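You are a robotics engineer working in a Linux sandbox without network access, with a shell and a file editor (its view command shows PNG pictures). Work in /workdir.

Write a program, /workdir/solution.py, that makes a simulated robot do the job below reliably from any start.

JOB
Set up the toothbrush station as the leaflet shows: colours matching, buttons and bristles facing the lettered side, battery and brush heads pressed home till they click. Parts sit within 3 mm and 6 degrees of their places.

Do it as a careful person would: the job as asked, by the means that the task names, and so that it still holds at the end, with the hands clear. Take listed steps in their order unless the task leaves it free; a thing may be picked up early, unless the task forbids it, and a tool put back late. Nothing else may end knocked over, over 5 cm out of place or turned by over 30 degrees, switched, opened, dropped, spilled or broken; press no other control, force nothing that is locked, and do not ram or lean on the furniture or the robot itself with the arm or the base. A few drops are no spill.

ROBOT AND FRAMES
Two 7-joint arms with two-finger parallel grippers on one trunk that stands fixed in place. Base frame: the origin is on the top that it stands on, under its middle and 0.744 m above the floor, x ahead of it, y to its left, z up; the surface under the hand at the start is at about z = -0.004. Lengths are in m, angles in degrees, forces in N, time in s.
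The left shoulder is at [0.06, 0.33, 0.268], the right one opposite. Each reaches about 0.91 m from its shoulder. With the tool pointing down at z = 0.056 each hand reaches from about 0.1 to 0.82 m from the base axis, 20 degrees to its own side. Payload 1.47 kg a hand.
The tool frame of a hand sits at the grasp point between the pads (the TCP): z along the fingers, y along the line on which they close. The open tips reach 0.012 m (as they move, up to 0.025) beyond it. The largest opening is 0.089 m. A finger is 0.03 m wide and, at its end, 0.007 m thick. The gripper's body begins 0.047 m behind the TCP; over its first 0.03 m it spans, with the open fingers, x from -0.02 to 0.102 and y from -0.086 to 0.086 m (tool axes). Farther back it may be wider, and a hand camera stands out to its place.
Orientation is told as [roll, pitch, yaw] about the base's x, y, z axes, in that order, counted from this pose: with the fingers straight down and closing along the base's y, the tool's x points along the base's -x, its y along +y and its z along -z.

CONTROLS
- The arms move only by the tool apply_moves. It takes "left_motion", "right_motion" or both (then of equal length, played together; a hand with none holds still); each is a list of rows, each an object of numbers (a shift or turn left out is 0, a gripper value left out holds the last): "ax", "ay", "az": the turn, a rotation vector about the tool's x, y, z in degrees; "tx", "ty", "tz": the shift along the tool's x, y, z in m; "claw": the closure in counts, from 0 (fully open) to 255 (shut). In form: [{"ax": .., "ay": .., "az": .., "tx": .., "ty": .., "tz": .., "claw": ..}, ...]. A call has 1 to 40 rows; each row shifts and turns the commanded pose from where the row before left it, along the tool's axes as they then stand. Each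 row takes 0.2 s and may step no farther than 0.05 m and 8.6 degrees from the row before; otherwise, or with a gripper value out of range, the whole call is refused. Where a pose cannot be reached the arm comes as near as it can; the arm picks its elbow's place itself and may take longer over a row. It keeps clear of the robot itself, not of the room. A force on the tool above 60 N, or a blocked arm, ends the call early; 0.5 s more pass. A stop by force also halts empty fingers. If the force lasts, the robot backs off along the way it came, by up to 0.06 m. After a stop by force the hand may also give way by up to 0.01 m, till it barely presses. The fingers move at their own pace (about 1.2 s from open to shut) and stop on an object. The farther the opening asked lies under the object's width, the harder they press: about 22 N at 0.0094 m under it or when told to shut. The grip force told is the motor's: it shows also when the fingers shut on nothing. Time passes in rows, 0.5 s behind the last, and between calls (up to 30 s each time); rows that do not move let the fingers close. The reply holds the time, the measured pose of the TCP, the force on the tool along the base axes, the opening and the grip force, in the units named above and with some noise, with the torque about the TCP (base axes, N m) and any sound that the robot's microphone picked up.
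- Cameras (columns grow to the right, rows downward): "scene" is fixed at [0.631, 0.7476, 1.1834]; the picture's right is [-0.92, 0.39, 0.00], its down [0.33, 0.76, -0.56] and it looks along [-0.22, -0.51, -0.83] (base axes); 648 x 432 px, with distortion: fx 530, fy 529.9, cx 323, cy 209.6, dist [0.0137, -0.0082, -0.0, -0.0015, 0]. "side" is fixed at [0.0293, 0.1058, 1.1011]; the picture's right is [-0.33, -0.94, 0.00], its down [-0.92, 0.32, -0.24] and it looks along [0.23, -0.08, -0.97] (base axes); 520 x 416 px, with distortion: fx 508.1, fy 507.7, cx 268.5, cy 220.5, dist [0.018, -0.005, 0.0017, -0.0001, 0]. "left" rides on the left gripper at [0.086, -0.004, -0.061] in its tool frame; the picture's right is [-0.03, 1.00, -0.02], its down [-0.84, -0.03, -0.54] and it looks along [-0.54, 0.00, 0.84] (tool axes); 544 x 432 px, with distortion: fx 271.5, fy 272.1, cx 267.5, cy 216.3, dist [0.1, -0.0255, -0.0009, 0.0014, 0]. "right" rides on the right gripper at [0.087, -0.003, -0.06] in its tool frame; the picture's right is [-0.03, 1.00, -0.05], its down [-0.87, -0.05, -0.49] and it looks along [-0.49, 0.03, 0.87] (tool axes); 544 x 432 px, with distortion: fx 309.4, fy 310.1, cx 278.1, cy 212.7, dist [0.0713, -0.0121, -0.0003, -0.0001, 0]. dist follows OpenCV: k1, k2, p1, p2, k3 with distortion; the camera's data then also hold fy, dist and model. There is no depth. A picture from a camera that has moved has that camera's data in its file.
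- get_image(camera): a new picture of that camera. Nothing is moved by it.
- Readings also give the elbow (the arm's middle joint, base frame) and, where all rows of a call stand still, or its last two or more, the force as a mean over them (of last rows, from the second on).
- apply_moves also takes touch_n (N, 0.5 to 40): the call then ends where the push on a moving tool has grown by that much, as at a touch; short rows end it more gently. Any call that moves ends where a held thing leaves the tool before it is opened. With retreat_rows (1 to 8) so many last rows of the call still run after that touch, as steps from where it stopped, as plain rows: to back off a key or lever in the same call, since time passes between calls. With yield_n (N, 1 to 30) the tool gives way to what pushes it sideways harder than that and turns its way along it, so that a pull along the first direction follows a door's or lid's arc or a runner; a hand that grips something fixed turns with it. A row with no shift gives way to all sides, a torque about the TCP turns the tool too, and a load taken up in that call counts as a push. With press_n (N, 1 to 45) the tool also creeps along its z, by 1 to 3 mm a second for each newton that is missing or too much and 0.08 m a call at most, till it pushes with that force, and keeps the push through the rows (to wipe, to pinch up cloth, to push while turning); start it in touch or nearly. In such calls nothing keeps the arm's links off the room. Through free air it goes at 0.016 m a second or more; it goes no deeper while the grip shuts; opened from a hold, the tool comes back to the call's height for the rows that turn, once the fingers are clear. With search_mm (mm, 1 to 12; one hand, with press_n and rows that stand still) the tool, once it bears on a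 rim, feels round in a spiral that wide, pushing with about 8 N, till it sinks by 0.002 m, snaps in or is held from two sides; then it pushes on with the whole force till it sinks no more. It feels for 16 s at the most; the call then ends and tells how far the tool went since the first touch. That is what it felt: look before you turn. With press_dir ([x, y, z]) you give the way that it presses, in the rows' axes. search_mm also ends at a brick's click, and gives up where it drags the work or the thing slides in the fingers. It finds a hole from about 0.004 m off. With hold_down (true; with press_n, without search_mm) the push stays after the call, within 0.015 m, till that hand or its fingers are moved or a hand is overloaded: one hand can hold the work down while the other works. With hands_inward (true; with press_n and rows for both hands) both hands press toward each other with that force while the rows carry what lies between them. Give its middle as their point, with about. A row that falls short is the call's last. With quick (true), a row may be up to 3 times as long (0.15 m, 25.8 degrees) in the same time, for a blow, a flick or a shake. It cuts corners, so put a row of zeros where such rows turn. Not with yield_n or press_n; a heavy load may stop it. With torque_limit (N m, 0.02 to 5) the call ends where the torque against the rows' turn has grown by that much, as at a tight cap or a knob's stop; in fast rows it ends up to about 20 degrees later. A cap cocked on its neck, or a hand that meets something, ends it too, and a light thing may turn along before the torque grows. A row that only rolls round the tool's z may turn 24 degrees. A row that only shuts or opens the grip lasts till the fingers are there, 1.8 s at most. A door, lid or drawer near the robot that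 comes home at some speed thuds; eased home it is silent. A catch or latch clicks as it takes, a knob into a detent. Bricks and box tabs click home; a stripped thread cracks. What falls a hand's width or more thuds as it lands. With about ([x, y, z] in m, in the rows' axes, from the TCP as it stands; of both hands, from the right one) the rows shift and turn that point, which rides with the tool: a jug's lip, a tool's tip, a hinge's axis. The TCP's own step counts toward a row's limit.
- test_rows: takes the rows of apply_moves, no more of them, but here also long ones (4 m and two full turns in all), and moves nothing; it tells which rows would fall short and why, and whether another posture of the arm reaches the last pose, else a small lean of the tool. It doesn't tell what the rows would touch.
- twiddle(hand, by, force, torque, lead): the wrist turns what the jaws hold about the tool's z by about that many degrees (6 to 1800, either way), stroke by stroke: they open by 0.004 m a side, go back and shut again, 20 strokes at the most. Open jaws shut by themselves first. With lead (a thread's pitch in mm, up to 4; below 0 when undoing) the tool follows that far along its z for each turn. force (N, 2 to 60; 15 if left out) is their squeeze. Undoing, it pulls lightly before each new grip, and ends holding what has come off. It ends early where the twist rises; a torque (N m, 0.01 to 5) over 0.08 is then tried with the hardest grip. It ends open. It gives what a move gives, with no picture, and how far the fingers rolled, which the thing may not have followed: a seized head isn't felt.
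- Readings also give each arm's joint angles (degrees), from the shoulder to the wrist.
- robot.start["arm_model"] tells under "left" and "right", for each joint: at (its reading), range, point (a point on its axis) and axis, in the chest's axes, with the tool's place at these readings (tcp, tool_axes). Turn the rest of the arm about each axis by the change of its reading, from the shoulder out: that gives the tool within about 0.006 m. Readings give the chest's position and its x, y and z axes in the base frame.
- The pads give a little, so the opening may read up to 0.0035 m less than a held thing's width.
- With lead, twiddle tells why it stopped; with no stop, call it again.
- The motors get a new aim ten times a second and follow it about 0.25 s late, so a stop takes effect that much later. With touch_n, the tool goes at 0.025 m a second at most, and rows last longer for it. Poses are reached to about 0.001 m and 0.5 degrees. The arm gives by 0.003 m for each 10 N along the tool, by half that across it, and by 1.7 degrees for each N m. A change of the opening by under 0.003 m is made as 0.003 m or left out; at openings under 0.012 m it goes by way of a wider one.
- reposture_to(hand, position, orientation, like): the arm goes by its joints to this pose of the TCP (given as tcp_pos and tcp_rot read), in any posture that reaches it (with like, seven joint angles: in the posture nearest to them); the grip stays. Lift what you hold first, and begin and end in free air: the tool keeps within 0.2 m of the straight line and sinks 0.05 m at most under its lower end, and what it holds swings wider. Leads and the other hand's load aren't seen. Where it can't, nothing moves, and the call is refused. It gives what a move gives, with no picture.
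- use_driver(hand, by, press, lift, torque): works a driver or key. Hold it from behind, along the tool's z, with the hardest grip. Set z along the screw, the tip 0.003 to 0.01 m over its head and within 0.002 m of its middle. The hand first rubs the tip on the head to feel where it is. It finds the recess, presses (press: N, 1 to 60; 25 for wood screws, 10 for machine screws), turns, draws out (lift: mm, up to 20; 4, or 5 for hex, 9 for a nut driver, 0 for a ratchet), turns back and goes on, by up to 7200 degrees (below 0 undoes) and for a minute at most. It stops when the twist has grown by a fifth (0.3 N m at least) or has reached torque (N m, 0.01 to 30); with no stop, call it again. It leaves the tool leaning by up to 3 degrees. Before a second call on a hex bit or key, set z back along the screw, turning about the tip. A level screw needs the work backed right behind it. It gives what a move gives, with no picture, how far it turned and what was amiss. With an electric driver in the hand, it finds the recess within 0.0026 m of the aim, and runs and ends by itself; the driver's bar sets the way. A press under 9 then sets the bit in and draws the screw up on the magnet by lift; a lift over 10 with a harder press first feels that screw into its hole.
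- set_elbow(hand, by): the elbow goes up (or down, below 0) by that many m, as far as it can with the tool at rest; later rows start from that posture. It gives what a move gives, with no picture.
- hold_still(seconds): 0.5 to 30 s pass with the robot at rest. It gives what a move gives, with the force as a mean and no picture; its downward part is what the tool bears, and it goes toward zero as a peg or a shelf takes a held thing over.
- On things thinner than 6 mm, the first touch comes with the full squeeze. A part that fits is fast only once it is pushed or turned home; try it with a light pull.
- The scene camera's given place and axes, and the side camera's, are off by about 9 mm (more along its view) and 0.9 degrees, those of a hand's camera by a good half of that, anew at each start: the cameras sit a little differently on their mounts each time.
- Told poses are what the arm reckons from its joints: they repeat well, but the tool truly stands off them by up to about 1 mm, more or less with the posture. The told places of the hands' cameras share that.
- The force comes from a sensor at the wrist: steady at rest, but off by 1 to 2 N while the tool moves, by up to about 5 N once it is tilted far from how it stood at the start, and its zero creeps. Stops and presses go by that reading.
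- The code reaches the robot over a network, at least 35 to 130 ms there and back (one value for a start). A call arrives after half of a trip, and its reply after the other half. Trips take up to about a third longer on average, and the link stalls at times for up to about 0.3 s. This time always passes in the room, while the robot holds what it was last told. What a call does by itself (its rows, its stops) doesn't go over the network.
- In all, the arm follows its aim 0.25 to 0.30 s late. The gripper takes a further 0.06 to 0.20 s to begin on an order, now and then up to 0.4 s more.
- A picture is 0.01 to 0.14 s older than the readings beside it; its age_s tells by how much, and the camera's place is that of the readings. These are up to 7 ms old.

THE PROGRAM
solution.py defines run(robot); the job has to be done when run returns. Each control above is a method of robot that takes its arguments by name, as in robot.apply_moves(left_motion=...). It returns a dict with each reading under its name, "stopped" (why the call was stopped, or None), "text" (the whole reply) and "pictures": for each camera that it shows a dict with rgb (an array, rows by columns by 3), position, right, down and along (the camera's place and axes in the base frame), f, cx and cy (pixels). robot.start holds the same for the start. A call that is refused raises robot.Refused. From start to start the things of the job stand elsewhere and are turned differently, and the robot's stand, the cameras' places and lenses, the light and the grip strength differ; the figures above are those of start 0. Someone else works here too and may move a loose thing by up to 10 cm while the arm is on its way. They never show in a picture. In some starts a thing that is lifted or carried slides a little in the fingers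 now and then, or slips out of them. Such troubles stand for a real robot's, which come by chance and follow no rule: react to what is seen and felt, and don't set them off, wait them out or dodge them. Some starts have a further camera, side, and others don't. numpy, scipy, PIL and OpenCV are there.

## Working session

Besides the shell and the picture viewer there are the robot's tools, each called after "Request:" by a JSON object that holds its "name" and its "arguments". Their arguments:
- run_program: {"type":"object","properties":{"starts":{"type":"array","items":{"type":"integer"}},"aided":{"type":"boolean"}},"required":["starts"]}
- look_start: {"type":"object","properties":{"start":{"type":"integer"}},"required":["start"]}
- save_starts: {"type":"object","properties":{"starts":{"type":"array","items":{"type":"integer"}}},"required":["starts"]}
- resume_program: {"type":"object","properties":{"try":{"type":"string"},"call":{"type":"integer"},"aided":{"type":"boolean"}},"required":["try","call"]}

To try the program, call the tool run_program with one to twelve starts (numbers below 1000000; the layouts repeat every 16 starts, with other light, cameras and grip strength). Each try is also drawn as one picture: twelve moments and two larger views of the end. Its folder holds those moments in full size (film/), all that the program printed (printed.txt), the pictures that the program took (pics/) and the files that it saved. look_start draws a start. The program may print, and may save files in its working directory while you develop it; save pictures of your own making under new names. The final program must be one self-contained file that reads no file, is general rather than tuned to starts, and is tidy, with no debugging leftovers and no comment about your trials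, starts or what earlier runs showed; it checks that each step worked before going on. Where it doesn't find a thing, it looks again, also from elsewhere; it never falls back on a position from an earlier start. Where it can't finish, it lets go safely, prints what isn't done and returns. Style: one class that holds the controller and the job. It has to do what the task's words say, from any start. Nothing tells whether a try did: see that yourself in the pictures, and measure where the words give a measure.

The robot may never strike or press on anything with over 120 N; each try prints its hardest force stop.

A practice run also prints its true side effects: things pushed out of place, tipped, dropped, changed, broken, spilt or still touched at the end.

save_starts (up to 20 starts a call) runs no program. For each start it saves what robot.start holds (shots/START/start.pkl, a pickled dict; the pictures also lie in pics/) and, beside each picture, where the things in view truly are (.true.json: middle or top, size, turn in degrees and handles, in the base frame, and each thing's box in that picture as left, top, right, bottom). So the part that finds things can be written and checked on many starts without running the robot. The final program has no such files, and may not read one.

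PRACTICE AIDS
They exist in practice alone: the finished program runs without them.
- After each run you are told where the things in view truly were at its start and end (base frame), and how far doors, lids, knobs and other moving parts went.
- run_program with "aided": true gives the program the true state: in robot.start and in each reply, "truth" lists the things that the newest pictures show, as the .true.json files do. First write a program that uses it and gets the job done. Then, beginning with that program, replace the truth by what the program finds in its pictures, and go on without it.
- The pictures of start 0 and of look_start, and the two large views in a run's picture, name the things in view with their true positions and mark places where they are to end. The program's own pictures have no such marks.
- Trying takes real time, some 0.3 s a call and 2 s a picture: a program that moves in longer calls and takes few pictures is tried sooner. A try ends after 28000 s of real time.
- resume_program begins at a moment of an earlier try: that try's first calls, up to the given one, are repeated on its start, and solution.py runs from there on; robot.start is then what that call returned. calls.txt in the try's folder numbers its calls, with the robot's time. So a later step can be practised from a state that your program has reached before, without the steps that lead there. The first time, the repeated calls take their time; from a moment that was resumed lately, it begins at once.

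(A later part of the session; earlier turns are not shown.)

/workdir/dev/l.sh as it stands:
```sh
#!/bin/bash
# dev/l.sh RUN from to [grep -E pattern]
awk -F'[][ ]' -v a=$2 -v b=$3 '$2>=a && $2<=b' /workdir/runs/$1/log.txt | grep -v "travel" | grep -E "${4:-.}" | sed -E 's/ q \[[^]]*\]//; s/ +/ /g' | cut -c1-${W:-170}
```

```bash
cd /workdir && F='s/ (green|blue|pink) handle.s head//; s/attempt>step>//; s/ [0-9]+\]/]/'; grep -n "216 N" runs/022_start26/log.txt | cut -c1-500; W=230 dev/l.sh 022_start26 1230 1600 "PLAN|TROUB|truth (brush|station)" | sed -E "$F" | cut -c1-120; grep -B6 "216 N" runs/022_start26/log.txt | cut -c1-230;  echo; W=330 dev/l.sh 022_start23 2288 2299 "." | sed -E "$F"
```

```text
1597:[1438 2934]     . apply l 7  [0.2469, 0.0033, 0.1103] [0.2, -29.9, 18.9] F [-1.2, 0.9, -0.7] w 0.0196 q [ 75  -4  -1 145 -41  49 -56] {'stopped': 'stopped in row 7 (left hand): the force on the tool passed its limit at 216 N (the readings are from after the stop);=', 'stops so far': '1, the hardest at 216 N'}
1598:[1439 2936]     . apply l 2 {'touch_n': 20} [0.2333, -0.0007, 0.1566] [0.2, -29.9, 18.2] F [-1.0, 1.3, -1.8] w 0.0196 q [ 76 -10   1 143 -36  56 -61] {'stops so far': '1, the hardest at 216 N'}
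1601:[1440 2937]     . apply l 1  [0.2334, -0.0006, 0.1564] [0.3, -29.9, 18.3] F [-0.9, 1.1, -1.6] w 0.0316 q [ 76 -10   1 143 -36  56 -61] {'stops so far': '1, the hardest at 216 N'}
1602:[1441 2938]     . apply l 2  [0.234, -0.0007, 0.2168] [0.1, -29.8, 18.3] F [-1.0, 1.1, -1.3] w 0.0316 q [ 76 -16   2 138 -32  65 -68] {'stops so far': '1, the hardest at 216 N'}
1604:[1444 2944]     . apply l 7 {'touch_n': 12} [0.2391, -0.0145, 0.1828] [0.1, -7.1, 28.4] F [-0.8, 1.3, -1.7] w 0.0316 q [ 74 -12  -7 137 -10  56 -79] {'stops so far': '1, the hardest at 216 N'}
1605:[1445 2945]     . apply l 1  [0.2389, -0.0145, 0.1827] [0.1, -7.1, 28.4] F [-1.0, 1.1, -1.8] w 0.0888 q [ 74 -12  -7 138 -10  56 -79] {'stops so far': '1, the hardest at 216 N'}
1607:[1449 2951]     . apply l 3 {'touch_n': 12} [0.2388, -0.014, 0.1828] [0.1, -7.1, 28.4] F [-0.9, 1.4, -1.8] w 0.0888 q [ 73 -12  -7 138 -10  56 -79] {'stops so far': '1, the hardest at 216 N'}
1609:[1453 2965]     . apply l 24 {'touch_n': 12} [0.2385, 0.0395, 0.1832] [0.1, 28.1, 158.3] F [-1.0, 1.2, -1.6] w 0.0888 q [ 38 -42  32 165   3  31  43] {'stops so far': '1, the hardest at 216 N'}
1611:[1456 2967]     . apply l 5  [0.1952, 0.0565, 0.338] [0.2, 28.1, 158.3] F [-1.4, 1.1, -1.5] w 0.0888 q [ 43 -57  24 147   3  65  38] {'stops so far': '1, the hardest at 216 N'}
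1612:[1457 2969]     . repos l 0  [0.2528, 0.0128, 0.3376] [0.1, 12.8, -161.3] F [-1.1, 1.3, -1.9] w 0.0888 q [ 63 -23   3 122 -12  79  87] {'stops so far': '1, the hardest at 216 N'}
1613:[1459 2976]     . apply l 5 {'touch_n': 12} [0.2733, 0.0196, 0.1909] [-0.2, 13.0, -161.8] F [-1.1, 1.2, -1.6] w 0.0888 q [ 59 -17   2 142 -15  54  89] {'stops so far': '1, the hardest at 216 N'}
1618:[1461 3007]     . apply l 2  [0.2734, 0.0198, 0.2515] [-0.1, 13.0, -161.8] F [-1.1, 1.0, -1.8] w 0.0888 q [ 62 -21   1 135 -14  64  86] {'stops so far': '1, the hardest at 216 N'}
1620:[1464 3021]     . apply l 9 {'touch_n': 12} [0.3764, 0.0326, 0.1656] [0.1, -21.8, -171.8] F [-0.9, 1.3, -2.0] w 0.0888 q [ 51  10 -16 115  18  73  35] {'stops so far': '1, the hardest at 216 N'}
1622:[1468 3030]     . apply l 9 {'touch_n': 12} [0.3345, -0.0084, 0.1836] [0.1, -7.1, 148.1] F [-1.0, 1.3, -1.7] w 0.0888 q [ 62   2 -13 122   3  64  16] {'stops so far': '1, the hardest at 216 N'}
1624:[1472 3039]     . apply l 17 {'touch_n': 12} [0.2726, -0.0324, 0.1846] [0.0, 27.9, -101.8] F [-1.1, 1.1, -2.1] w 0.0888 q [ 68  11   0 110 -15  83 151] {'stops so far': '1, the hardest at 216 N'}
1632:[1482 3053]     . apply l 39 {'touch_n': 12} [0.2141, 0.0374, 0.1723] [0.0, -17.1, -21.6] F [-1.0, 1.3, -1.9] w 0.0888 q [ 102  -38  -33  158  -43   52 -102] {'stops so far': '1, the hardest at 216 N'}
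1637:[1486 3085]     . apply l 1  [0.214, 0.0373, 0.1725] [-0.1, -17.2, -21.6] F [-0.9, 0.9, -1.7] w 0.0 q [ 102  -38  -33  158  -43   52 -102] {'stops so far': '1, the hardest at 216 N'}
1639:[1487 3087]     . apply l 5  [0.1869, 0.0474, 0.361] [0.1, -17.0, -21.8] F [-0.8, 1.3, -1.7] w 0.0 q [ 106  -45  -18  133  -29   85 -108] {'stops so far': '1, the hardest at 216 N'}
1640:[1488 3091]     . repos l 0  [0.4105, 0.051, 0.3608] [0.3, -45.2, -165.3] F [-0.5, 1.6, -1.3] w 0.0 q [ 22  22   0  72  30 121  44] {'stops so far': '1, the hardest at 216 N'}
1641:[1490 3103]     . apply l 7 {'touch_n': 12} [0.3421, 0.0324, 0.0851] [-0.3, -44.8, -164.9] F [-0.4, 1.2, -1.3] w 0.0 q [ 28  25   2 113  30  78  30] {'stops so far': '1, the hardest at 216 N'}
1642:[1491 3105]     . apply l 1 {'touch_n': 4} [0.3279, 0.0296, 0.0688] [-0.3, -44.8, -164.9] F [-0.6, 1.2, -1.3] w 0.0 q [ 29  25   3 116  31  75  29] {'stops so far': '1, the hardest at 216 N'}
1643:[1492 3107]     . apply l 10 {'touch_n': 3} [0.3291, 0.028, 0.059] [0.1, -45.2, -165.2] F [-0.5, 1.5, -0.9] w 0.0 q [ 28  27   3 116  31  74  28] {'stopped': "stopped in row 10 (left hand): TOUCH", 'stops so far': '1, the hardest at 216 N'}
1644:[1493 3110]     . apply l 12  [0.29, 0.0184, 0.0589] [0.2, -45.1, -165.2] F [0.8, 1.7, 1.3] w 0.0 q [ 30  23   5 122  34  70  29] {'stops so far': '1, the hardest at 216 N'}
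1645:[1494 3111]     . apply l 2  [0.3028, 0.0225, 0.0915] [0.1, -45.1, -165.1] F [-1.0, 1.5, -1.5] w 0.0 q [ 29  20   5 120  32  75  31] {'stops so far': '1, the hardest at 216 N'}
1648:[1497 3135]     . apply l 16 {'touch_n': 12} [0.2554, 0.0146, 0.19] [0.0, 8.1, -165.0] F [-0.7, 1.3, -1.5] w 0.0 q [ 41 -19  20 142  -2  54  76] {'stops so far': '1, the hardest at 216 N'}
1649:[1498 3137]     . apply l 1  [0.2554, 0.0148, 0.1904] [0.0, 8.0, -165.0] F [-0.7, 1.3, -1.4] w 0.0884 q [ 41 -19  20 142  -2  54  76] {'stops so far': '1, the hardest at 216 N'}
1663:[1502 3144]     . apply l 15 {'touch_n': 12} [0.2595, -0.0443, 0.1833] [0.1, -7.0, 94.9] F [-0.7, 1.3, -1.6] w 0.0884 q [ 52  -1  12 124  -3  63 -21] {'stops so far': '1, the hardest at 216 N'}
1665:[1506 3154]     . apply l 24 {'touch_n': 12} [0.2405, -0.0274, 0.1878] [0.1, 23.0, -95.1] F [-1.0, 1.2, -1.5] w 0.0884 q [ 44   6  26 116 -12  80 160] {'stops so far': '1, the hardest at 216 N'}
1667:[1510 3166]     . apply l 38 {'touch_n': 12} [0.212, 0.0103, 0.1869] [0.1, -2.0, -14.9] F [-0.7, 1.2, -1.5] w 0.0884 q [  88  -22  -22  145  -12   56 -120] {'stops so far': '1, the hardest at 216 N'}
1670:[1514 3212]     . apply l 10 {'touch_n': 12} [0.2253, 0.0988, 0.122] [-0.1, -6.9, 5.0] F [-0.9, 1.4, -1.6] w 0.0888 q [  76  -32  -20  164  -23   46 -100] {'stops so far': '1, the hardest at 216 N'}
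1672:[1518 3226]     . apply l 13 {'touch_n': 12} [0.2098, 0.0657, 0.1709] [0.1, -7.1, 45.0] F [-0.8, 1.2, -1.3] w 0.0884 q [ 70 -27  -5 152 -11  58 -64] {'stops so far': '1, the hardest at 216 N'}
1674:[1522 3239]     . apply l 9 {'touch_n': 12} [0.2627, 0.1255, 0.245] [0.1, 23.1, 54.7] F [-0.8, 1.5, -1.5] w 0.0888 q [ 66 -45 -32 150   2  68 -84] {'stops so far': '1, the hardest at 216 N'}
1676:[1525 3241]     . apply l 3  [0.2729, 0.1387, 0.3371] [0.0, 23.1, 54.7] F [-0.9, 1.2, -1.4] w 0.0884 q [ 67 -45 -30 135   2  83 -81] {'stops so far': '1, the hardest at 216 N'}
1677:[1526 3245]     . repos l 0  [0.2128, 0.1047, 0.3372] [0.0, 12.9, -165.2] F [-0.9, 1.1, -1.3] w 0.0888 q [ 63 -43   2 137 -11  85  81] {'stops so far': '1, the hardest at 216 N'}
1678:[1528 3252]     . apply l 5 {'touch_n': 12} [0.2344, 0.1109, 0.1785] [0.0, 12.9, -165.2] F [-1.2, 1.2, -1.3] w 0.0888 q [ 61 -40  -1 161 -16  57  84] {'stops so far': '1, the hardest at 216 N'}
1681:[1532 3294]     . apply l 9 {'touch_n': 12} [0.2157, 0.1307, 0.1772] [0.1, 23.0, -144.9] F [-1.0, 1.6, -1.2] w 0.0884 q [ 56 -40  14 160 -15  64 109] {'stops so far': '1, the hardest at 216 N'}
1683:[1536 3307]     . apply l 21 {'touch_n': 12} [0.2618, 0.0543, 0.2297] [-0.3, -7.0, 95.0] F [-1.2, 1.6, -1.3] w 0.0884 q [ 92 -24 -32 135 -16  73 -16] {'stops so far': '1, the hardest at 216 N'}
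1685:[1539 3309]     . apply l 4  [0.2618, 0.0467, 0.3382] [0.0, -7.0, 94.9] F [-1.2, 1.2, -1.3] w 0.0884 q [ 93 -24 -29 118 -13  90 -17] {'stops so far': '1, the hardest at 216 N'}
1686:[1540 3313]     . repos l 0  [0.1754, 0.0819, 0.3382] [-0.2, 27.8, -135.3] F [-1.0, 1.7, -1.4] w 0.0888 q [ 80 -28   4 126 -20  99 128] {'stops so far': '1, the hardest at 216 N'}
1687:[1542 3323]     . apply l 6 {'touch_n': 12} [0.2095, 0.1155, 0.1139] [0.1, 28.0, -135.0] F [-1.1, 1.6, -1.1] w 0.0884 q [ 75 -20  -1 158 -29  60 138] {'stops so far': '1, the hardest at 216 N'}
1689:[1546 3343]     . apply l 38 {'touch_n': 12} [0.2104, 0.1495, 0.1771] [0.1, -2.0, -15.0] F [-1.1, 1.6, -1.3] w 0.0884 q [131 -98 -51 158 -58 112 -84] {'stops so far': '1, the hardest at 216 N'}
1692:[1550 3375]     . apply l 1  [0.2104, 0.1495, 0.1772] [0.0, -2.0, -15.0] F [-1.2, 1.5, -1.3] w 0.0 q [131 -98 -51 158 -58 112 -84] {'stops so far': '1, the hardest at 216 N'}
1694:[1551 3377]     . apply l 5  [0.2065, 0.1493, 0.3496] [0.0, -2.0, -15.0] F [-1.1, 1.6, -1.4] w 0.0 q [141 -78 -32 131 -38 120 -82] {'stops so far': '1, the hardest at 216 N'}
1695:[1552 3379]     . repos l 0  [0.199, 0.0838, 0.3485] [-22.2, -20.6, 94.2] F [-1.1, 2.0, -1.6] w 0.0 q [ 79 -27   2 124 -23 100 -10] {'stops so far': '1, the hardest at 216 N'}
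1696:[1554 3391]     . apply l 7 {'touch_n': 12} [0.2345, 0.1197, 0.077] [-22.3, -20.7, 94.3] F [-1.4, 1.7, -1.4] w 0.0 q [ 72 -11  -3 158 -36  52   6] {'stops so far': '1, the hardest at 216 N'}
1697:[1555 3394]     . apply l 1 {'touch_n': 4} [0.2419, 0.1263, 0.0585] [-22.4, -20.7, 93.9] F [-2.9, 1.6, -1.5] w 0.0 q [ 70  -8  -4 160 -40  48   8] {'stops so far': '1, the hardest at 216 N'}
1698:[1556 3396]     . apply l 10 {'touch_n': 3} [0.2415, 0.1253, 0.0499] [-22.4, -20.7, 93.9] F [-2.5, 1.4, -1.8] w 0.0 q [ 70  -6  -4 159 -41  46  10] {'stopped': "stopped in row 9 (left hand): TOUCH", 'stops so far': '1, the hardest at 216 N'}
1699:[1557 3399]     . apply l 12  [0.2018, 0.1253, 0.0483] [-22.3, -20.7, 93.8] F [-1.1, 1.3, -1.7] w 0.0 q [ 73  -8   0 162 -36  48  13] {'stops so far': '1, the hardest at 216 N'}
1700:[1558 3400]     . apply l 2  [0.1945, 0.118, 0.0859] [-22.3, -20.6, 93.8] F [-1.5, 1.2, -1.3] w 0.0 q [ 75 -15   2 160 -30  56   8] {'stops so far': '1, the hardest at 216 N'}
1703:[1561 3418]     . apply l 12 {'touch_n': 12} [0.1996, 0.0903, 0.1721] [0.0, -7.1, 74.1] F [-1.3, 1.6, -1.3] w 0.0 q [ 78 -32 -14 154 -13  63 -33] {'stops so far': '1, the hardest at 216 N'}
1704:[1562 3420]     . apply l 1  [0.1997, 0.0902, 0.1722] [0.0, -7.1, 74.1] F [-0.9, 1.5, -1.5] w 0.0888 q [ 78 -32 -14 154 -13  63 -33] {'stops so far': '1, the hardest at 216 N'}
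1706:[1566 3433]     . apply l 12 {'touch_n': 12} [0.1687, 0.1075, 0.1717] [0.1, -6.9, 34.1] F [-1.1, 1.6, -1.4] w 0.0888 q [ 87 -44 -17 161 -20  65 -62] {'stops so far': '1, the hardest at 216 N'}
1709:[1570 3471]     . apply l 7 {'touch_n': 12} [0.2063, 0.1068, 0.1712] [0.0, -6.9, 34.1] F [-1.4, 1.7, -1.4] w 0.0888 q [ 85 -41 -22 159 -23  63 -66] {'stops so far': '1, the hardest at 216 N'}
1711:[1574 3483]     . apply l 9 {'touch_n': 12} [0.2202, 0.0949, 0.1702] [0.2, -7.1, 54.0] F [-1.3, 1.8, -1.4] w 0.0888 q [ 81 -33 -20 154 -19  62 -52] {'stops so far': '1, the hardest at 216 N'}
1713:[1578 3492]     . apply l 9 {'touch_n': 12} [0.2473, 0.1074, 0.2442] [-0.1, 8.0, 84.1] F [-1.4, 2.0, -1.3] w 0.0888 q [ 73 -46 -22 151 -12  67 -36] {'stops so far': '1, the hardest at 216 N'}
1715:[1582 3503]     . apply l 29 {'touch_n': 12} [0.222, 0.2093, 0.2357] [-0.1, -2.1, -76.1] F [-1.1, 1.7, -1.4] w 0.0888 q [ 11 -64  17 159  17  83 121] {'stops so far': '1, the hardest at 216 N'}
1720:[1586 3535]     . apply l 1  [0.2221, 0.2094, 0.2357] [-0.1, -2.1, -76.0] F [-1.4, 2.0, -1.4] w 0.0 q [ 11 -64  17 159  17  83 121] {'stops so far': '1, the hardest at 216 N'}
1722:[1588 3546]     . apply l 40 {'touch_n': 12} [0.1954, 0.0823, 0.2985] [22.4, -20.6, -19.5] F [-1.4, 1.8, -1.6] w 0.0 q [ 101  -33  -13  137  -32   93 -101] {'stops so far': '1, the hardest at 216 N'}
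1723:[1589 3556]     . apply l 5 {'touch_n': 12} [0.2385, 0.1077, 0.077] [22.0, -20.5, -18.9] F [-1.0, 2.1, -2.0] w 0.0 q [ 93 -15 -25 161 -49  50 -88] {'stops so far': '1, the hardest at 216 N'}
1724:[1590 3558]     . apply l 1 {'touch_n': 4} [0.2467, 0.1119, 0.0618] [22.0, -20.5, -19.0] F [-1.5, 2.0, -1.3] w 0.0 q [ 92 -12 -26 161 -52  46 -86] {'stopped': "stopped in row 1 (left hand): TOUCH", 'stops so far': '1, the hardest at 216 N'}
1727:[1591 3559]     . apply l 1  [0.2458, 0.1107, 0.0623] [22.0, -20.5, -18.9] F [-2.4, 2.5, 1.2] w 0.012 q [ 92 -12 -26 161 -52  46 -86] {'stops so far': '1, the hardest at 216 N'}
1728:[1592 3560]     . apply l 2  [0.246, 0.1121, 0.1218] [21.9, -20.5, -19.0] F [-1.3, 2.3, -1.2] w 0.012 q [ 92 -25 -23 160 -46  60 -94] {'stops so far': '1, the hardest at 216 N'}
1730:[1594 3585]     . apply l 40 {'touch_n': 12} [0.26, 0.4514, 0.3734] [0.8, 26.9, -97.4] F [-1.5, 1.7, -1.6] w 0.012 q [-14 -59   5 142 -21  87  70] {'stops so far': '1, the hardest at 216 N'}
1731:[1595 3587]     . apply l 2 {'touch_n': 12} [0.2534, 0.4599, 0.3756] [0.2, 28.1, -89.9] F [-1.2, 1.8, -1.6] w 0.012 q [-18 -57   7 141 -21  89  75] {'stops so far': '1, the hardest at 216 N'}
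1732:[1596 3589]     . apply l 1  [0.2534, 0.4598, 0.3754] [0.2, 28.1, -89.9] F [-1.2, 1.7, -1.3] w 0.0888 q [-18 -57   7 141 -21  89  75] {'stops so far': '1, the hardest at 216 N'}
1734:[1599 3602]     . apply l 9 {'touch_n': 12} [0.5125, 0.4405, 0.3746] [0.2, 28.2, -89.8] F [-1.7, 2.0, -1.6] w 0.0888 q [-21  -6  20 103 -27  82  93] {'stops so far': '1, the hardest at 216 N'}
1737:[1602 3615]     . apply l 9 {'touch_n': 12} [0.513, 0.1513, 0.3743] [0.1, 28.3, -89.9] F [-1.4, 1.9, -1.5] w 0.0888 q [  7  17  35  76 -32 108 127] {'stops so far': '1, the hardest at 216 N'}
1740:[1604 3616]     . apply l 3  [0.5133, 0.151, 0.4243] [0.1, 28.2, -90.0] F [-1.0, 1.8, -1.9] w 0.0888 q [ 11  21  34  62 -35 117 124] {'stops so far': '1, the hardest at 216 N'}
1741:[1605 3618]     . repos l 0  [0.2243, 0.1516, 0.4243] [0.2, 27.9, -89.9] F [-1.4, 1.7, -1.4] w 0.0888 q [ 60 -23   2 107 -14 120 147] {'stops so far': '1, the hardest at 216 N'}
1742:[1607 3621]     . apply l 3 {'touch_n': 12} [0.224, 0.1516, 0.3743] [0.0, 28.0, -89.9] F [-1.2, 1.7, -1.5] w 0.0888 q [ 59 -25   2 117 -13 113 148] {'stops so far': '1, the hardest at 216 N'}
1745:[1610 3640]     . apply l 13 {'touch_n': 12} [0.2794, 0.5195, 0.3798] [0.1, -0.1, -90.2] F [-1.1, 1.8, -1.8] w 0.0888 q [ 43 -63 -39 119 -37 112  97] {'stops so far': '1, the hardest at 216 N'}
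1747:[1612 3643]     . apply r 6 {'touch_n': 12} [0.2598, -0.4586, 0.3757] [-0.1, 28.0, 90.0] F [-0.5, 0.8, 0.0] w 0.0888 q [-34 -59  15 141 -13  85  66] {'stops so far': '1, the hardest at 216 N'}
1749:[1615 3656]     . apply r 9 {'touch_n': 12} [0.5191, -0.4381, 0.3756] [-0.1, 28.0, 90.0] F [-0.2, 0.8, -0.1] w 0.0888 q [-41  -5  39 102 -25  82  92] {'stops so far': '1, the hardest at 216 N'}
1751:[1617 3657]     . apply r 3  [0.5189, -0.4383, 0.4258] [-0.2, 27.9, 90.0] F [-0.6, 0.5, -0.2] w 0.0888 q [-40  -3  39  92 -26  90  89] {'stops so far': '1, the hardest at 216 N'}
1752:[1618 3660]     . repos r 0  [0.5189, -0.149, 0.4259] [0.2, 28.2, 90.1] F [-0.3, 0.8, 0.1] w 0.0888 q [ 34  20   0  60 -25 114 117] {'stops so far': '1, the hardest at 216 N'}
1753:[1620 3664]     . apply r 3 {'touch_n': 12} [0.5199, -0.1485, 0.3757] [-0.1, 27.8, 89.9] F [-0.3, 0.6, 0.0] w 0.0888 q [ 33  16   0  74 -24 105 121] {'stops so far': '1, the hardest at 216 N'}
1755:[1623 3677]     . apply r 10 {'touch_n': 12} [0.2295, -0.1486, 0.3758] [-0.1, 27.8, 89.9] F [-0.3, 0.9, -0.1] w 0.0888 q [ 46 -25  12 116 -11 111 144] {'stops so far': '1, the hardest at 216 N'}
< truncated lines 78-783 >
... . apply r 1  [0.3459, -0.2076, 0.0906] [-0.1, 0.1, -15.5] F [0.3, 0.9, 0.2] w 0.0108 q [  48  -18  -26  159  -13   38 -132] {'stops so far': '1, the hardest at 216 N'}
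[1949 4606] gripped 0.0108 0.0108
[1950 4607]     . apply r 1  [0.3452, -0.2073, 0.1207] [0.1, -0.1, -15.5] F [0.4, 0.9, 0.4] w 0.0108 q [  47  -24  -25  157  -14   45 -131] {'stops so far': '1, the hardest at 216 N'}
[1950 4607] travel 0.0 0.352 spin 20
[1952 4611]     . apply r 12  [0.2779, 0.0475, 0.3521] [0.0, 0.0, -6.8] F [0.2, 0.7, 0.2] w 0.0108 q [  61   -8   -1  106    0   83 -113] {'stops so far': '1, the hardest at 216 N'}
[1953 4616]     . apply r 2 {'touch_n': 6} [0.2769, 0.0476, 0.276] [0.0, 0.0, -6.8] F [0.3, 1.0, 0.1] w 0.0108 q [  60   -8    0  118    0   70 -113] {'stops so far': '1, the hardest at 216 N'}
[1954 4616]    truth brush head [0.275, 0.048, 0.233] -96.0 0
[1954 4616]    truth brush head [0.288, 0.167, 0.203] -96.0 0
[1954 4616]   fit 416 green handle's head [335] q 0.82 sh 0.65 d [ 0.4 -0.2 -0. ] [0. 0. 0.] [0.2767 0.0475 0.1936] yaw -96.8 lean 0.0
[1954 4616]   fit 417 green handle's head [335] q 0.84 sh 0.66 d [ 0.8 -0.2 -0.1] [ 0.7  0.  -0. ] [0.2771 0.0475 0.1934] yaw -96.8 lean 0.7
[1954 4616]   fit 418 green handle's head [335] q 0.81 sh 0.65 d [ 0.5 -0.2 -0. ] [0. 0. 0.] [0.2768 0.0475 0.1936] yaw -96.8 lean 0.0
[1954 4616]   fit 419 green handle [335] q 0.58 sh 0.93 d [-0.5 -0.  -0. ] [ 0. -0. -0.] [0.2767 0.0478 0.0202] yaw -99.2 lean 0.0
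[1955 4617]     . apply r 2  [0.2766, 0.0477, 0.2698] [0.0, 0.0, -6.8] F [0.5, 0.8, 0.4] w 0.0108 q [  60   -8    0  119    0   69 -113] {'stops so far': '1, the hardest at 216 N'}
[1956 4620]     . apply r 18 {'touch_n': 4} [0.2772, 0.0484, 0.2572] [0.0, 0.1, -6.8] F [0.4, 0.6, -0.2] w 0.0108 q [  60   -7    0  120    0   67 -113] {'stopped': "stopped in row 11 (right hand): TOUCH", 'stops so far': '1, the 
[1956 4620] GAP green handle's head (0, 0) 11.3
[1957 4621]     . apply r 1  [0.2769, 0.0481, 0.2571] [0.2, 0.0, -6.8] F [0.3, 0.8, 3.0] w 0.0108 q [  60   -8    0  120    0   67 -113] {'stops so far': '1, the hardest at 216 N'}
[1958 4621]     . apply r 1  [0.2776, 0.0495, 0.2569] [0.4, -0.1, -6.8] F [0.2, 0.5, 7.2] w 0.0108 q [  60   -8    0  120    0   67 -113] {'stops so far': '1, the hardest at 216 N'}
[1959 4622]     . apply r 1  [0.2774, 0.0484, 0.2536] [0.4, -0.1, -6.7] F [0.2, 0.6, 6.2] w 0.0108 q [  60   -8    0  121    0   66 -113] {'stops so far': '1, the hardest at 216 N'}
[1960 4623]     . apply r 1  [0.277, 0.0486, 0.2515] [0.4, -0.1, -6.8] F [0.0, 0.3, 8.5] w 0.0108 q [  60   -8    0  121    0   66 -113] {'stops so far': '1, the hardest at 216 N'}
[1961 4624]     . apply r 1  [0.2774, 0.0486, 0.251] [0.6, -0.2, -6.7] F [-0.3, 0.1, 11.3] w 0.0108 q [  60   -8    0  122    0   65 -113] {'stops so far': '1, the hardest at 216 N'}
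[1962 4625]     . apply r 1  [0.2775, 0.05, 0.2501] [0.7, -0.3, -6.8] F [-0.4, -0.3, 15.2] w 0.0108 q [  60   -7    0  122    0   65 -113] {'stops so far': '1, the hardest at 216 N'}
[1963 4626]     . apply r 1  [0.2771, 0.0485, 0.2498] [1.0, -0.3, -6.7] F [-0.6, -0.1, 18.4] w 0.0108 q [  60   -8    0  122    0   65 -113] {'stops so far': '1, the hardest at 216 N'}
[1964 4626]     . apply r 1  [0.2772, 0.0482, 0.2457] [0.8, -0.2, -6.7] F [-0.7, -0.1, 16.8] w 0.0108 q [  60   -8    0  123    0   64 -113] {'heard': 'snap', 'stops so far': '1, the hardest at 216 N'}
[1964 4626] PRESS True [-1. -1. 17.] [ 0.3  0.3 -0.2]
[1965 4627]     . apply r 1  [0.2768, 0.0478, 0.2454] [0.0, 0.1, -6.8] F [0.3, 1.0, -1.2] w 0.0108 q [  60   -7    0  122    0   65 -113] {'stops so far': '1, the hardest at 216 N'}
[1966 4628]     . apply r 1  [0.2768, 0.0476, 0.2466] [0.0, 0.1, -6.8] F [0.2, 0.8, 0.0] w 0.024 q [  60   -7    0  122    0   66 -113] {'stops so far': '1, the hardest at 216 N'}
[1967 4629]     . apply r 1  [0.2766, 0.0472, 0.2902] [0.1, 0.0, -6.8] F [0.6, 0.8, 0.1] w 0.024 q [  60   -8    0  116    0   72 -113] {'stops so far': '1, the hardest at 216 N'}
[1968 4629] travel 0.0 0.296 spin -36
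[1970 4632]     . apply r 7  [0.2627, 0.0593, 0.3223] [0.1, -7.0, -41.9] F [0.3, 0.8, 0.2] w 0.024 q [ 59  -6   7 108  -6  80 -72] {'stops so far': '1, the hardest at 216 N'}
[1971 4634]     . apply r 1  [0.2627, 0.0592, 0.3223] [0.1, -7.0, -41.9] F [0.4, 0.8, 0.2] w 0.0888 q [ 59  -6   7 108  -6  80 -72] {'stops so far': '1, the hardest at 216 N'}
[1972 4634]    truth brush head [0.274, 0.047, 0.203] -97.0 0
[1973 4634] travel 0.0 0.322 spin 70
[1975 4638]     . apply r 11  [0.2604, 0.0408, 0.3219] [-0.1, -7.1, 28.4] F [0.4, 1.0, 0.3] w 0.0888 q [  63  -16    1  120   -4   71 -144] {'stops so far': '1, the hardest at 216 N'}
--
[1976 4638]   fit 433 green handle's head [336, 337] q 0.67 sh 2.00 d [ 0.   0.2 -1.2] [-0.5  0.  -0.8] [0.2763 0.0471 0.1623] yaw 172.5 lean 0.5
[1976 4638]   fit 434 green handle's head [336, 337] q 0.63 sh 2.00 d [-0.1  0.1 -0.6] [-0.4 -0.1  1.7] [0.2762 0.047  0.1629] yaw -155.1 lean 0.4
[1976 4638]   fit 435 green handle's head [336, 337] q 0.78 sh 2.00 d [ 0.1  0.1 -1.4] [ 0.   0.6 18.2] [0.2763 0.0471 0.162 ] yaw -108.6 lean 0.6
[1976 4638] CHECK green handle's head 0.81 [ 0.1  0.  -0.8] 0.7 1.5
[1976 4638] STATE
[1977 4638] travel 0.0 0.322 spin 2
[1979 4642]     . apply r 4  [0.2582, 0.0316, 0.3148] [0.1, 8.2, 28.4] F [0.3, 1.1, 0.3] w 0.0888 q [  62   -7   -3  109    4   85 -150] {'stops so far': '1, the hardest at 216 N'}
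[1981 4642] travel 0.0 0.315 spin -301
[1983 4651]     . apply r 40  [0.3004, 0.0052, 0.3152] [-0.4, 8.0, 88.2] F [0.2, 0.9, 0.3] w 0.0888 q [ 24  -9  30 110   0  84 146] {'stops so far': '1, the hardest at 216 N'}
[1985 4651]    test right hand would fall short: row 1 (row 1: the arm would meet the robot's body; short by 0.035 m and 49.0 degrees; another posture of the arm reaches the last pose)
[1986 4651]    test right hand would fall short: row 1 (row 1: the arm would meet the robot's body; short by 0.022 m and 29.0 degrees; another posture of the arm reaches the last pose)
[1987 4651]    test right hand would fall short: row 1 (row 1: the arm would meet the robot's body; short by 0.045 m and 69.0 degrees; another posture of the arm reaches the last pose)
[1988 4651]    test right hand would fall short: row 1 (row 1: the arm would meet the robot's body; short by 0.048 m and 49.0 degrees; another posture of the arm reaches the last pose)
[1989 4651]    test right hand would fall short: row 1 (row 1: joint 7 at its end (1 is at the shoulder); short by 0.056 m and 62.0 degrees; another posture of the arm reaches the last pose)
[1989 4651] travel 0.0 0.315 spin 220
[1990 4654]     . apply r 3  [0.2999, 0.0049, 0.365] [-0.4, 8.0, 88.3] F [0.4, 1.0, 0.2] w 0.0888 q [ 24  -8  30 101  -1  92 145] {'stops so far': '1, the hardest at 216 N'}
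[1991 4659]     . repos r 0  [0.2591, 0.11, 0.4216] [0.2, 8.0, -51.7] F [0.5, 0.8, 0.2] w 0.0888 q [ 42   0  20  86   7  90 -66] {'stops so far': '1, the hardest at 216 N'}
[1993 4660]     . apply r 3  [0.2584, 0.1097, 0.3706] [0.0, 8.0, -51.8] F [0.4, 1.0, 0.1] w 0.0888 q [ 42  -2  20  96   8  82 -67] {'stops so far': '1, the hardest at 216 N'}
[1994 4660]   fit 436 base [338, 339, 340] q 0.76 sh 1.09 d [ 0.2 -0.  -0. ] [-0.  -0.  -0.1] [ 0.3023  0.0545 -0.0018] yaw -96.9 lean 0.0
[1994 4660]   fit 437 base [338, 339, 340] q 0.76 sh 1.09 d [-2.4 -1.  -0. ] [-0.  -0.   3.5] [ 0.3023  0.0545 -0.0018] yaw -96.9 lean 0.0
[1995 4660] travel 0.0 0.371 spin -4
[1997 4664]     . apply r 7  [0.3009, -0.0261, 0.2218] [-0.2, -7.1, -51.6] F [0.2, 0.9, -0.1] w 0.0888 q [ 37 -14  17 132  -3  64 -73] {'stops so far': '1, the hardest at 216 N'}
[1999 4664] travel 0.0 0.284 spin -61
[2001 4669]     . apply r 13  [0.3369, -0.0506, 0.1722] [0.0, -7.1, -111.9] F [0.5, 1.3, 0.5] w 0.0888 q [ 28  -6  18 132  -1  60 -22] {'stops so far': '1, the hardest at 216 N'}
[2002 4669]   fit 438 base [341, 342] q 0.60 sh 0.58 d [-0.4  0.4 -0. ] [-0.  0.  0.] [ 0.3018  0.0549 -0.0018] yaw -96.9 lean 0.0
[2002 4669]   fit 439 timer [341, 342] q 0.64 sh 1.97 d [-0.3  0.1 -0. ] [ 0.1  0.  -0. ] [ 0.3296 -0.0644  0.0202] yaw -96.9 lean 0.1
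[2002 4669]   fit 440 timer [341, 342] q 0.65 sh 1.97 d [-0.3  0.3 -3.4] [ 0.1 -0.   0. ] [ 0.3295 -0.0642  0.0204] yaw -96.9 lean 0.1
[2002 4669]   fit 441 timer [341, 342] q 0.05 sh 1.85 d [-0.4 -0.1 -0.2] [ 0.1  0.  -0. ] [ 0.3295 -0.0646  0.0309] yaw -96.9 lean 0.1
[2002 4669] CHECK timer 0.64 [-0.3  0.1 -0. ] 0.1 0.0
[2003 4669] travel 0.0 0.284 spin -38
[2005 4674]     . apply r 12  [0.3742, 0.0228, 0.1875] [-0.1, -6.9, -151.7] F [0.3, 0.9, 0.1] w 0.0888 q [ 29   8  20 113   0  66  20] {'stops so far': '1, the hardest at 216 N'}
[2007 4674] travel 0.0 0.284 spin -18
[2009 4678]     . apply r 9  [0.379, 0.0099, 0.1877] [0.1, -7.0, -172.0] F [0.6, 1.1, 0.3] w 0.0888 q [ 28   6  18 116   2  64  36] {'stops so far': '1, the hardest at 216 N'}
[2010 4678]   fit 442 base [343, 344] q 0.68 sh 1.19 d [-0.1 -0.3 -0. ] [ 0. -0.  0.] [ 0.3017  0.0546 -0.0018] yaw -96.8 lean 0.0
[2010 4678]   fit 443 floss [343, 344] q 0.73 sh 2.00 d [-0.8 -0.1 -1.3] [ 0.  -0.4 -0.9] [0.3393 0.0045 0.0189] yaw -97.7 lean 0.4
[2010 4678]   fit 444 floss [343, 344] q 0.71 sh 2.00 d [-0.1  0.4 -4.1] [-0.1 -0.1 -1.4] [0.3401 0.005  0.02  ] yaw -98.3 lean 0.1
[2010 4678]   fit 445 floss [343, 344] q 0.30 sh 2.00 d [-0.4  0.2 -1.3] [ 0.2 -0.2 -2.4] [0.3397 0.0047 0.0309] yaw -99.2 lean 0.3
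[2010 4678] CHECK floss 0.73 [-0.8 -0.1 -1.3] 0.4 -0.9
[2011 4678] travel 0.0 0.284 spin -18
[2013 4681]     . apply r 8  [0.3155, -0.0431, 0.2219] [-0.2, -6.9, 168.2] F [0.3, 1.0, 0.3] w 0.0888 q [ 26 -14  18 131  11  66  50] {'stops so far': '1, the hardest at 216 N'}
[2015 4681] travel 0.0 0.284 spin 54
[2017 4686]     . apply r 13  [0.2597, -0.0443, 0.1732] [-0.2, 7.8, -131.8] F [0.1, 0.9, -0.2] w 0.0888 q [ 41 -26  14 153   8  45   1] {'stops so far': '1, the hardest at 216 N'}
[2018 4686]   fit 446 base [345, 346] q 0.63 sh 0.87 d [ 0.2  0.4 -0. ] [-0. -0. -0.] [ 0.302   0.055  -0.0018] yaw -96.8 lean 0.0
[2018 4686]   fit 447 cup [345, 346] q 0.92 sh 2.00 d [ 0.1  0.1 -0.6] [ 0.2  0.3 -0. ] [ 0.2695 -0.0318  0.0196] yaw -96.8 lean 0.4
[2018 4686]   fit 448 cup [345, 346] q 0.92 sh 2.00 d [ 0.1  0.1 -2.9] [0.2 0.3 0. ] [ 0.2695 -0.0318  0.0196] yaw -96.8 lean 0.4
[2018 4686]   fit 449 cup [345, 346] q 0.91 sh 1.96 d [ 0.1  0.1 -7.4] [ 0.1  0.3 -0. ] [ 0.2695 -0.0318  0.0198] yaw -96.8 lean 0.3
[2018 4686] CHECK cup 0.92 [ 0.1  0.1 -0.6] 0.4 0.0
[2019 4686] travel 0.0 0.284 spin 63
[2021 4691]     . apply r 14  [0.271, 0.2048, 0.2454] [-0.1, -7.1, -61.9] F [0.3, 1.1, 0.0] w 0.0888 q [ 54  26  21  81 -14  81 -41] {'stops so far': '1, the hardest at 216 N'}
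[2023 4691] travel 0.2 0.284 spin 90
[2025 4696]     . apply r 16  [0.2239, 0.1317, 0.2949] [-0.2, -7.2, 28.1] F [0.4, 0.9, 0.1] w 0.0888 q [  41   -2   31  110   -4   67 -134] {'stops so far': '1, the hardest at 216 N'}
[2026 4696]   fit 450 base [347, 348] q 0.78 sh 0.75 d [ 0.3 -0.8 -0. ] [0. 0. 0.] [ 0.3023  0.0542 -0.0018] yaw -96.8 lean 0.0
[2026 4696]   fit 451 blue handle [347, 348] q 0.71 sh 2.00 d [ 0.1  0.2 -0.6] [0.1 0.1 0.2] [0.2905 0.1668 0.0196] yaw -96.6 lean 0.1
[2026 4696]   fit 452 blue handle [347, 348] q 0.55 sh 2.00 d [ 0.1  0.3 -4.9] [0.1 0.  0.5] [0.2906 0.1669 0.023 ] yaw -96.3 lean 0.1
[2026 4696]   fit 453 blue handle [347, 348] q 0.33 sh 1.98 d [-0.4  0.6 -0.2] [-0.4  0.3  0.8] [0.2901 0.1672 0.043 ] yaw -96.0 lean 0.5
[2026 4696] CHECK blue handle 0.71 [ 0.1  0.2 -0.6] 0.1 0.2
[2027 4696] travel 0.0 0.295 spin 0
[2028 4699]     . apply r 3  [0.2233, 0.1317, 0.3444] [-0.1, -7.2, 28.1] F [0.3, 1.0, 0.0] w 0.0888 q [  41   -2   31  102   -4   75 -135] {'stops so far': '1, the hardest at 216 N'}
[2029 4700]     . repos r 0  [0.2162, 0.0711, 0.3448] [-0.1, -7.3, 28.3] F [0.4, 1.1, 0.2] w 0.0888 q [  70  -14    2  114   -5   75 -136] {'stops so far': '1, the hardest at 216 N'}
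[2031 4701]     . apply r 3  [0.2161, 0.0717, 0.2954] [0.2, -6.9, 28.3] F [0.3, 1.1, 0.2] w 0.0888 q [  69  -14    2  121   -4   67 -136] {'stops so far': '1, the hardest at 216 N'}
[2033 4701] travel 0.2 0.295 spin -89
[2035 4706]     . apply r 16  [0.2491, 0.1745, 0.2952] [0.0, -7.4, -62.2] F [0.5, 1.1, 0.0] w 0.0888 q [ 69  17   4  84  -6  85 -45] {'stops so far': '1, the hardest at 216 N'}
[2036 4706]   fit 454 base [349, 350] q 0.79 sh 0.80 d [-0.2  0.4 -0. ] [-0.   0.   0.1] [ 0.3021  0.0546 -0.0018] yaw -96.8 lean 0.0
[2036 4706]   fit 455 pink handle [349, 350] q 0.70 sh 2.00 d [ 0.2 -0.3 -0.2] [ 0.1 -0.  -0.3] [0.2833 0.107  0.02  ] yaw -97.1 lean 0.1
[2036 4706]   fit 456 pink handle [349, 350] q 0.55 sh 2.00 d [ 0.2 -0.2 -4.6] [ 0.1 -0.  -0.2] [0.2833 0.107  0.0232] yaw -97.0 lean 0.1
[2036 4706]   fit 457 pink handle [349, 350] q 0.36 sh 2.00 d [ 0.3 -0.7 -1.8] [ 0.2 -0.6 -0.2] [0.2834 0.1065 0.0414] yaw -97.0 lean 0.6
[2036 4706] CHECK pink handle 0.7 [ 0.2 -0.3 -0.2] 0.1 -0.3
[2037 4706] travel 0.2 0.295 spin 39
[2039 4711]     . apply r 10  [0.2055, 0.0755, 0.2946] [0.1, -6.9, -21.7] F [0.3, 0.9, 0.0] w 0.0888 q [ 71  -9   3 116  -7  74 -83] {'stops so far': '1, the hardest at 216 N'}
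[2041 4711] travel 0.0 0.295 spin 50
[2043 4714]     . apply r 9  [0.2398, 0.029, 0.2457] [0.0, -6.9, 28.1] F [0.3, 1.0, 0.3] w 0.0888 q [  72  -18   -6  134   -7   59 -138] {'stops so far': '1, the hardest at 216 N'}
[2044 4714]   fit 458 base [351, 352] q 0.80 sh 0.82 d [ 0.1 -0.1 -0. ] [-0.  -0.  -0.1] [ 0.3022  0.0545 -0.0018] yaw -96.8 lean 0.0
[2044 4714]   fit 459 green handle [351, 352] q 0.62 sh 2.00 d [ 0.6 -0.1 -0.7] [ 0.1  0.1 -4.1] [0.2767 0.0474 0.0195] yaw -98.9 lean 0.2
[2044 4714]   fit 460 green handle [351, 352] q 0.49 sh 2.00 d [ 0.2 -0.1 -5.1] [ 0.   0.2 -4. ] [0.2764 0.0474 0.0228] yaw -98.8 lean 0.2
[2044 4714]   fit 461 green handle [351, 352] q 0.29 sh 1.97 d [ 0.4 -0.6 -0.9] [ 0.1 -0.2 -4.1] [0.2766 0.0469 0.0423] yaw -98.9 lean 0.2
[2044 4714] CHECK green handle 0.62 [ 0.6 -0.1 -0.7] 0.2 -2.1
[2044 4714] travel 0.0 0.284 spin -295
[2046 4724]     . apply r 40  [0.2804, -0.5199, 0.3795] [0.1, -0.3, 90.1] F [0.3, 1.1, 0.0] w 0.0888 q [-14 -37 -17 123 -10  93  61] {'stops so far': '1, the hardest at 216 N'}

[2288] test right hand would fall short: row 1 (row 1: the arm would meet the robot's body; short by 0.101 m and 86.0 degrees; another posture of the arm reaches the last pose)
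[2290] . apply r 27 [0.1677, 0.0343, 0.3117] [-0.1, -7.1, -78.1] F [0.1, -0.2, -0.9] w 0.0888 
[2293] . apply r 3 [0.1676, 0.0342, 0.3402] [-0.1, -7.0, -78.1] F [0.3, 0.0, -0.8] w 0.0888 
[2293] STATE
[2294] . apply r 1 [0.167, 0.0346, 0.3405] [-0.1, -7.1, -78.1] F [0.3, 0.1, -0.4] w 0.0888 
[2296] . apply r 3 [0.167, 0.0344, 0.3406] [-0.1, -7.1, -78.1] F [0.2, 0.0, -0.5] w 0.0888 
[2296] STATE
[2297] . apply r 1 [0.167, 0.0344, 0.3406] [-0.1, -7.1, -78.1] F [0.0, 0.0, -0.6] w 0.0888 
[2299] . apply r 3 [0.167, 0.0344, 0.3406] [-0.1, -7.1, -78.1] F [0.3, 0.0, -0.7] w 0.0888 
[2299] STATE
```

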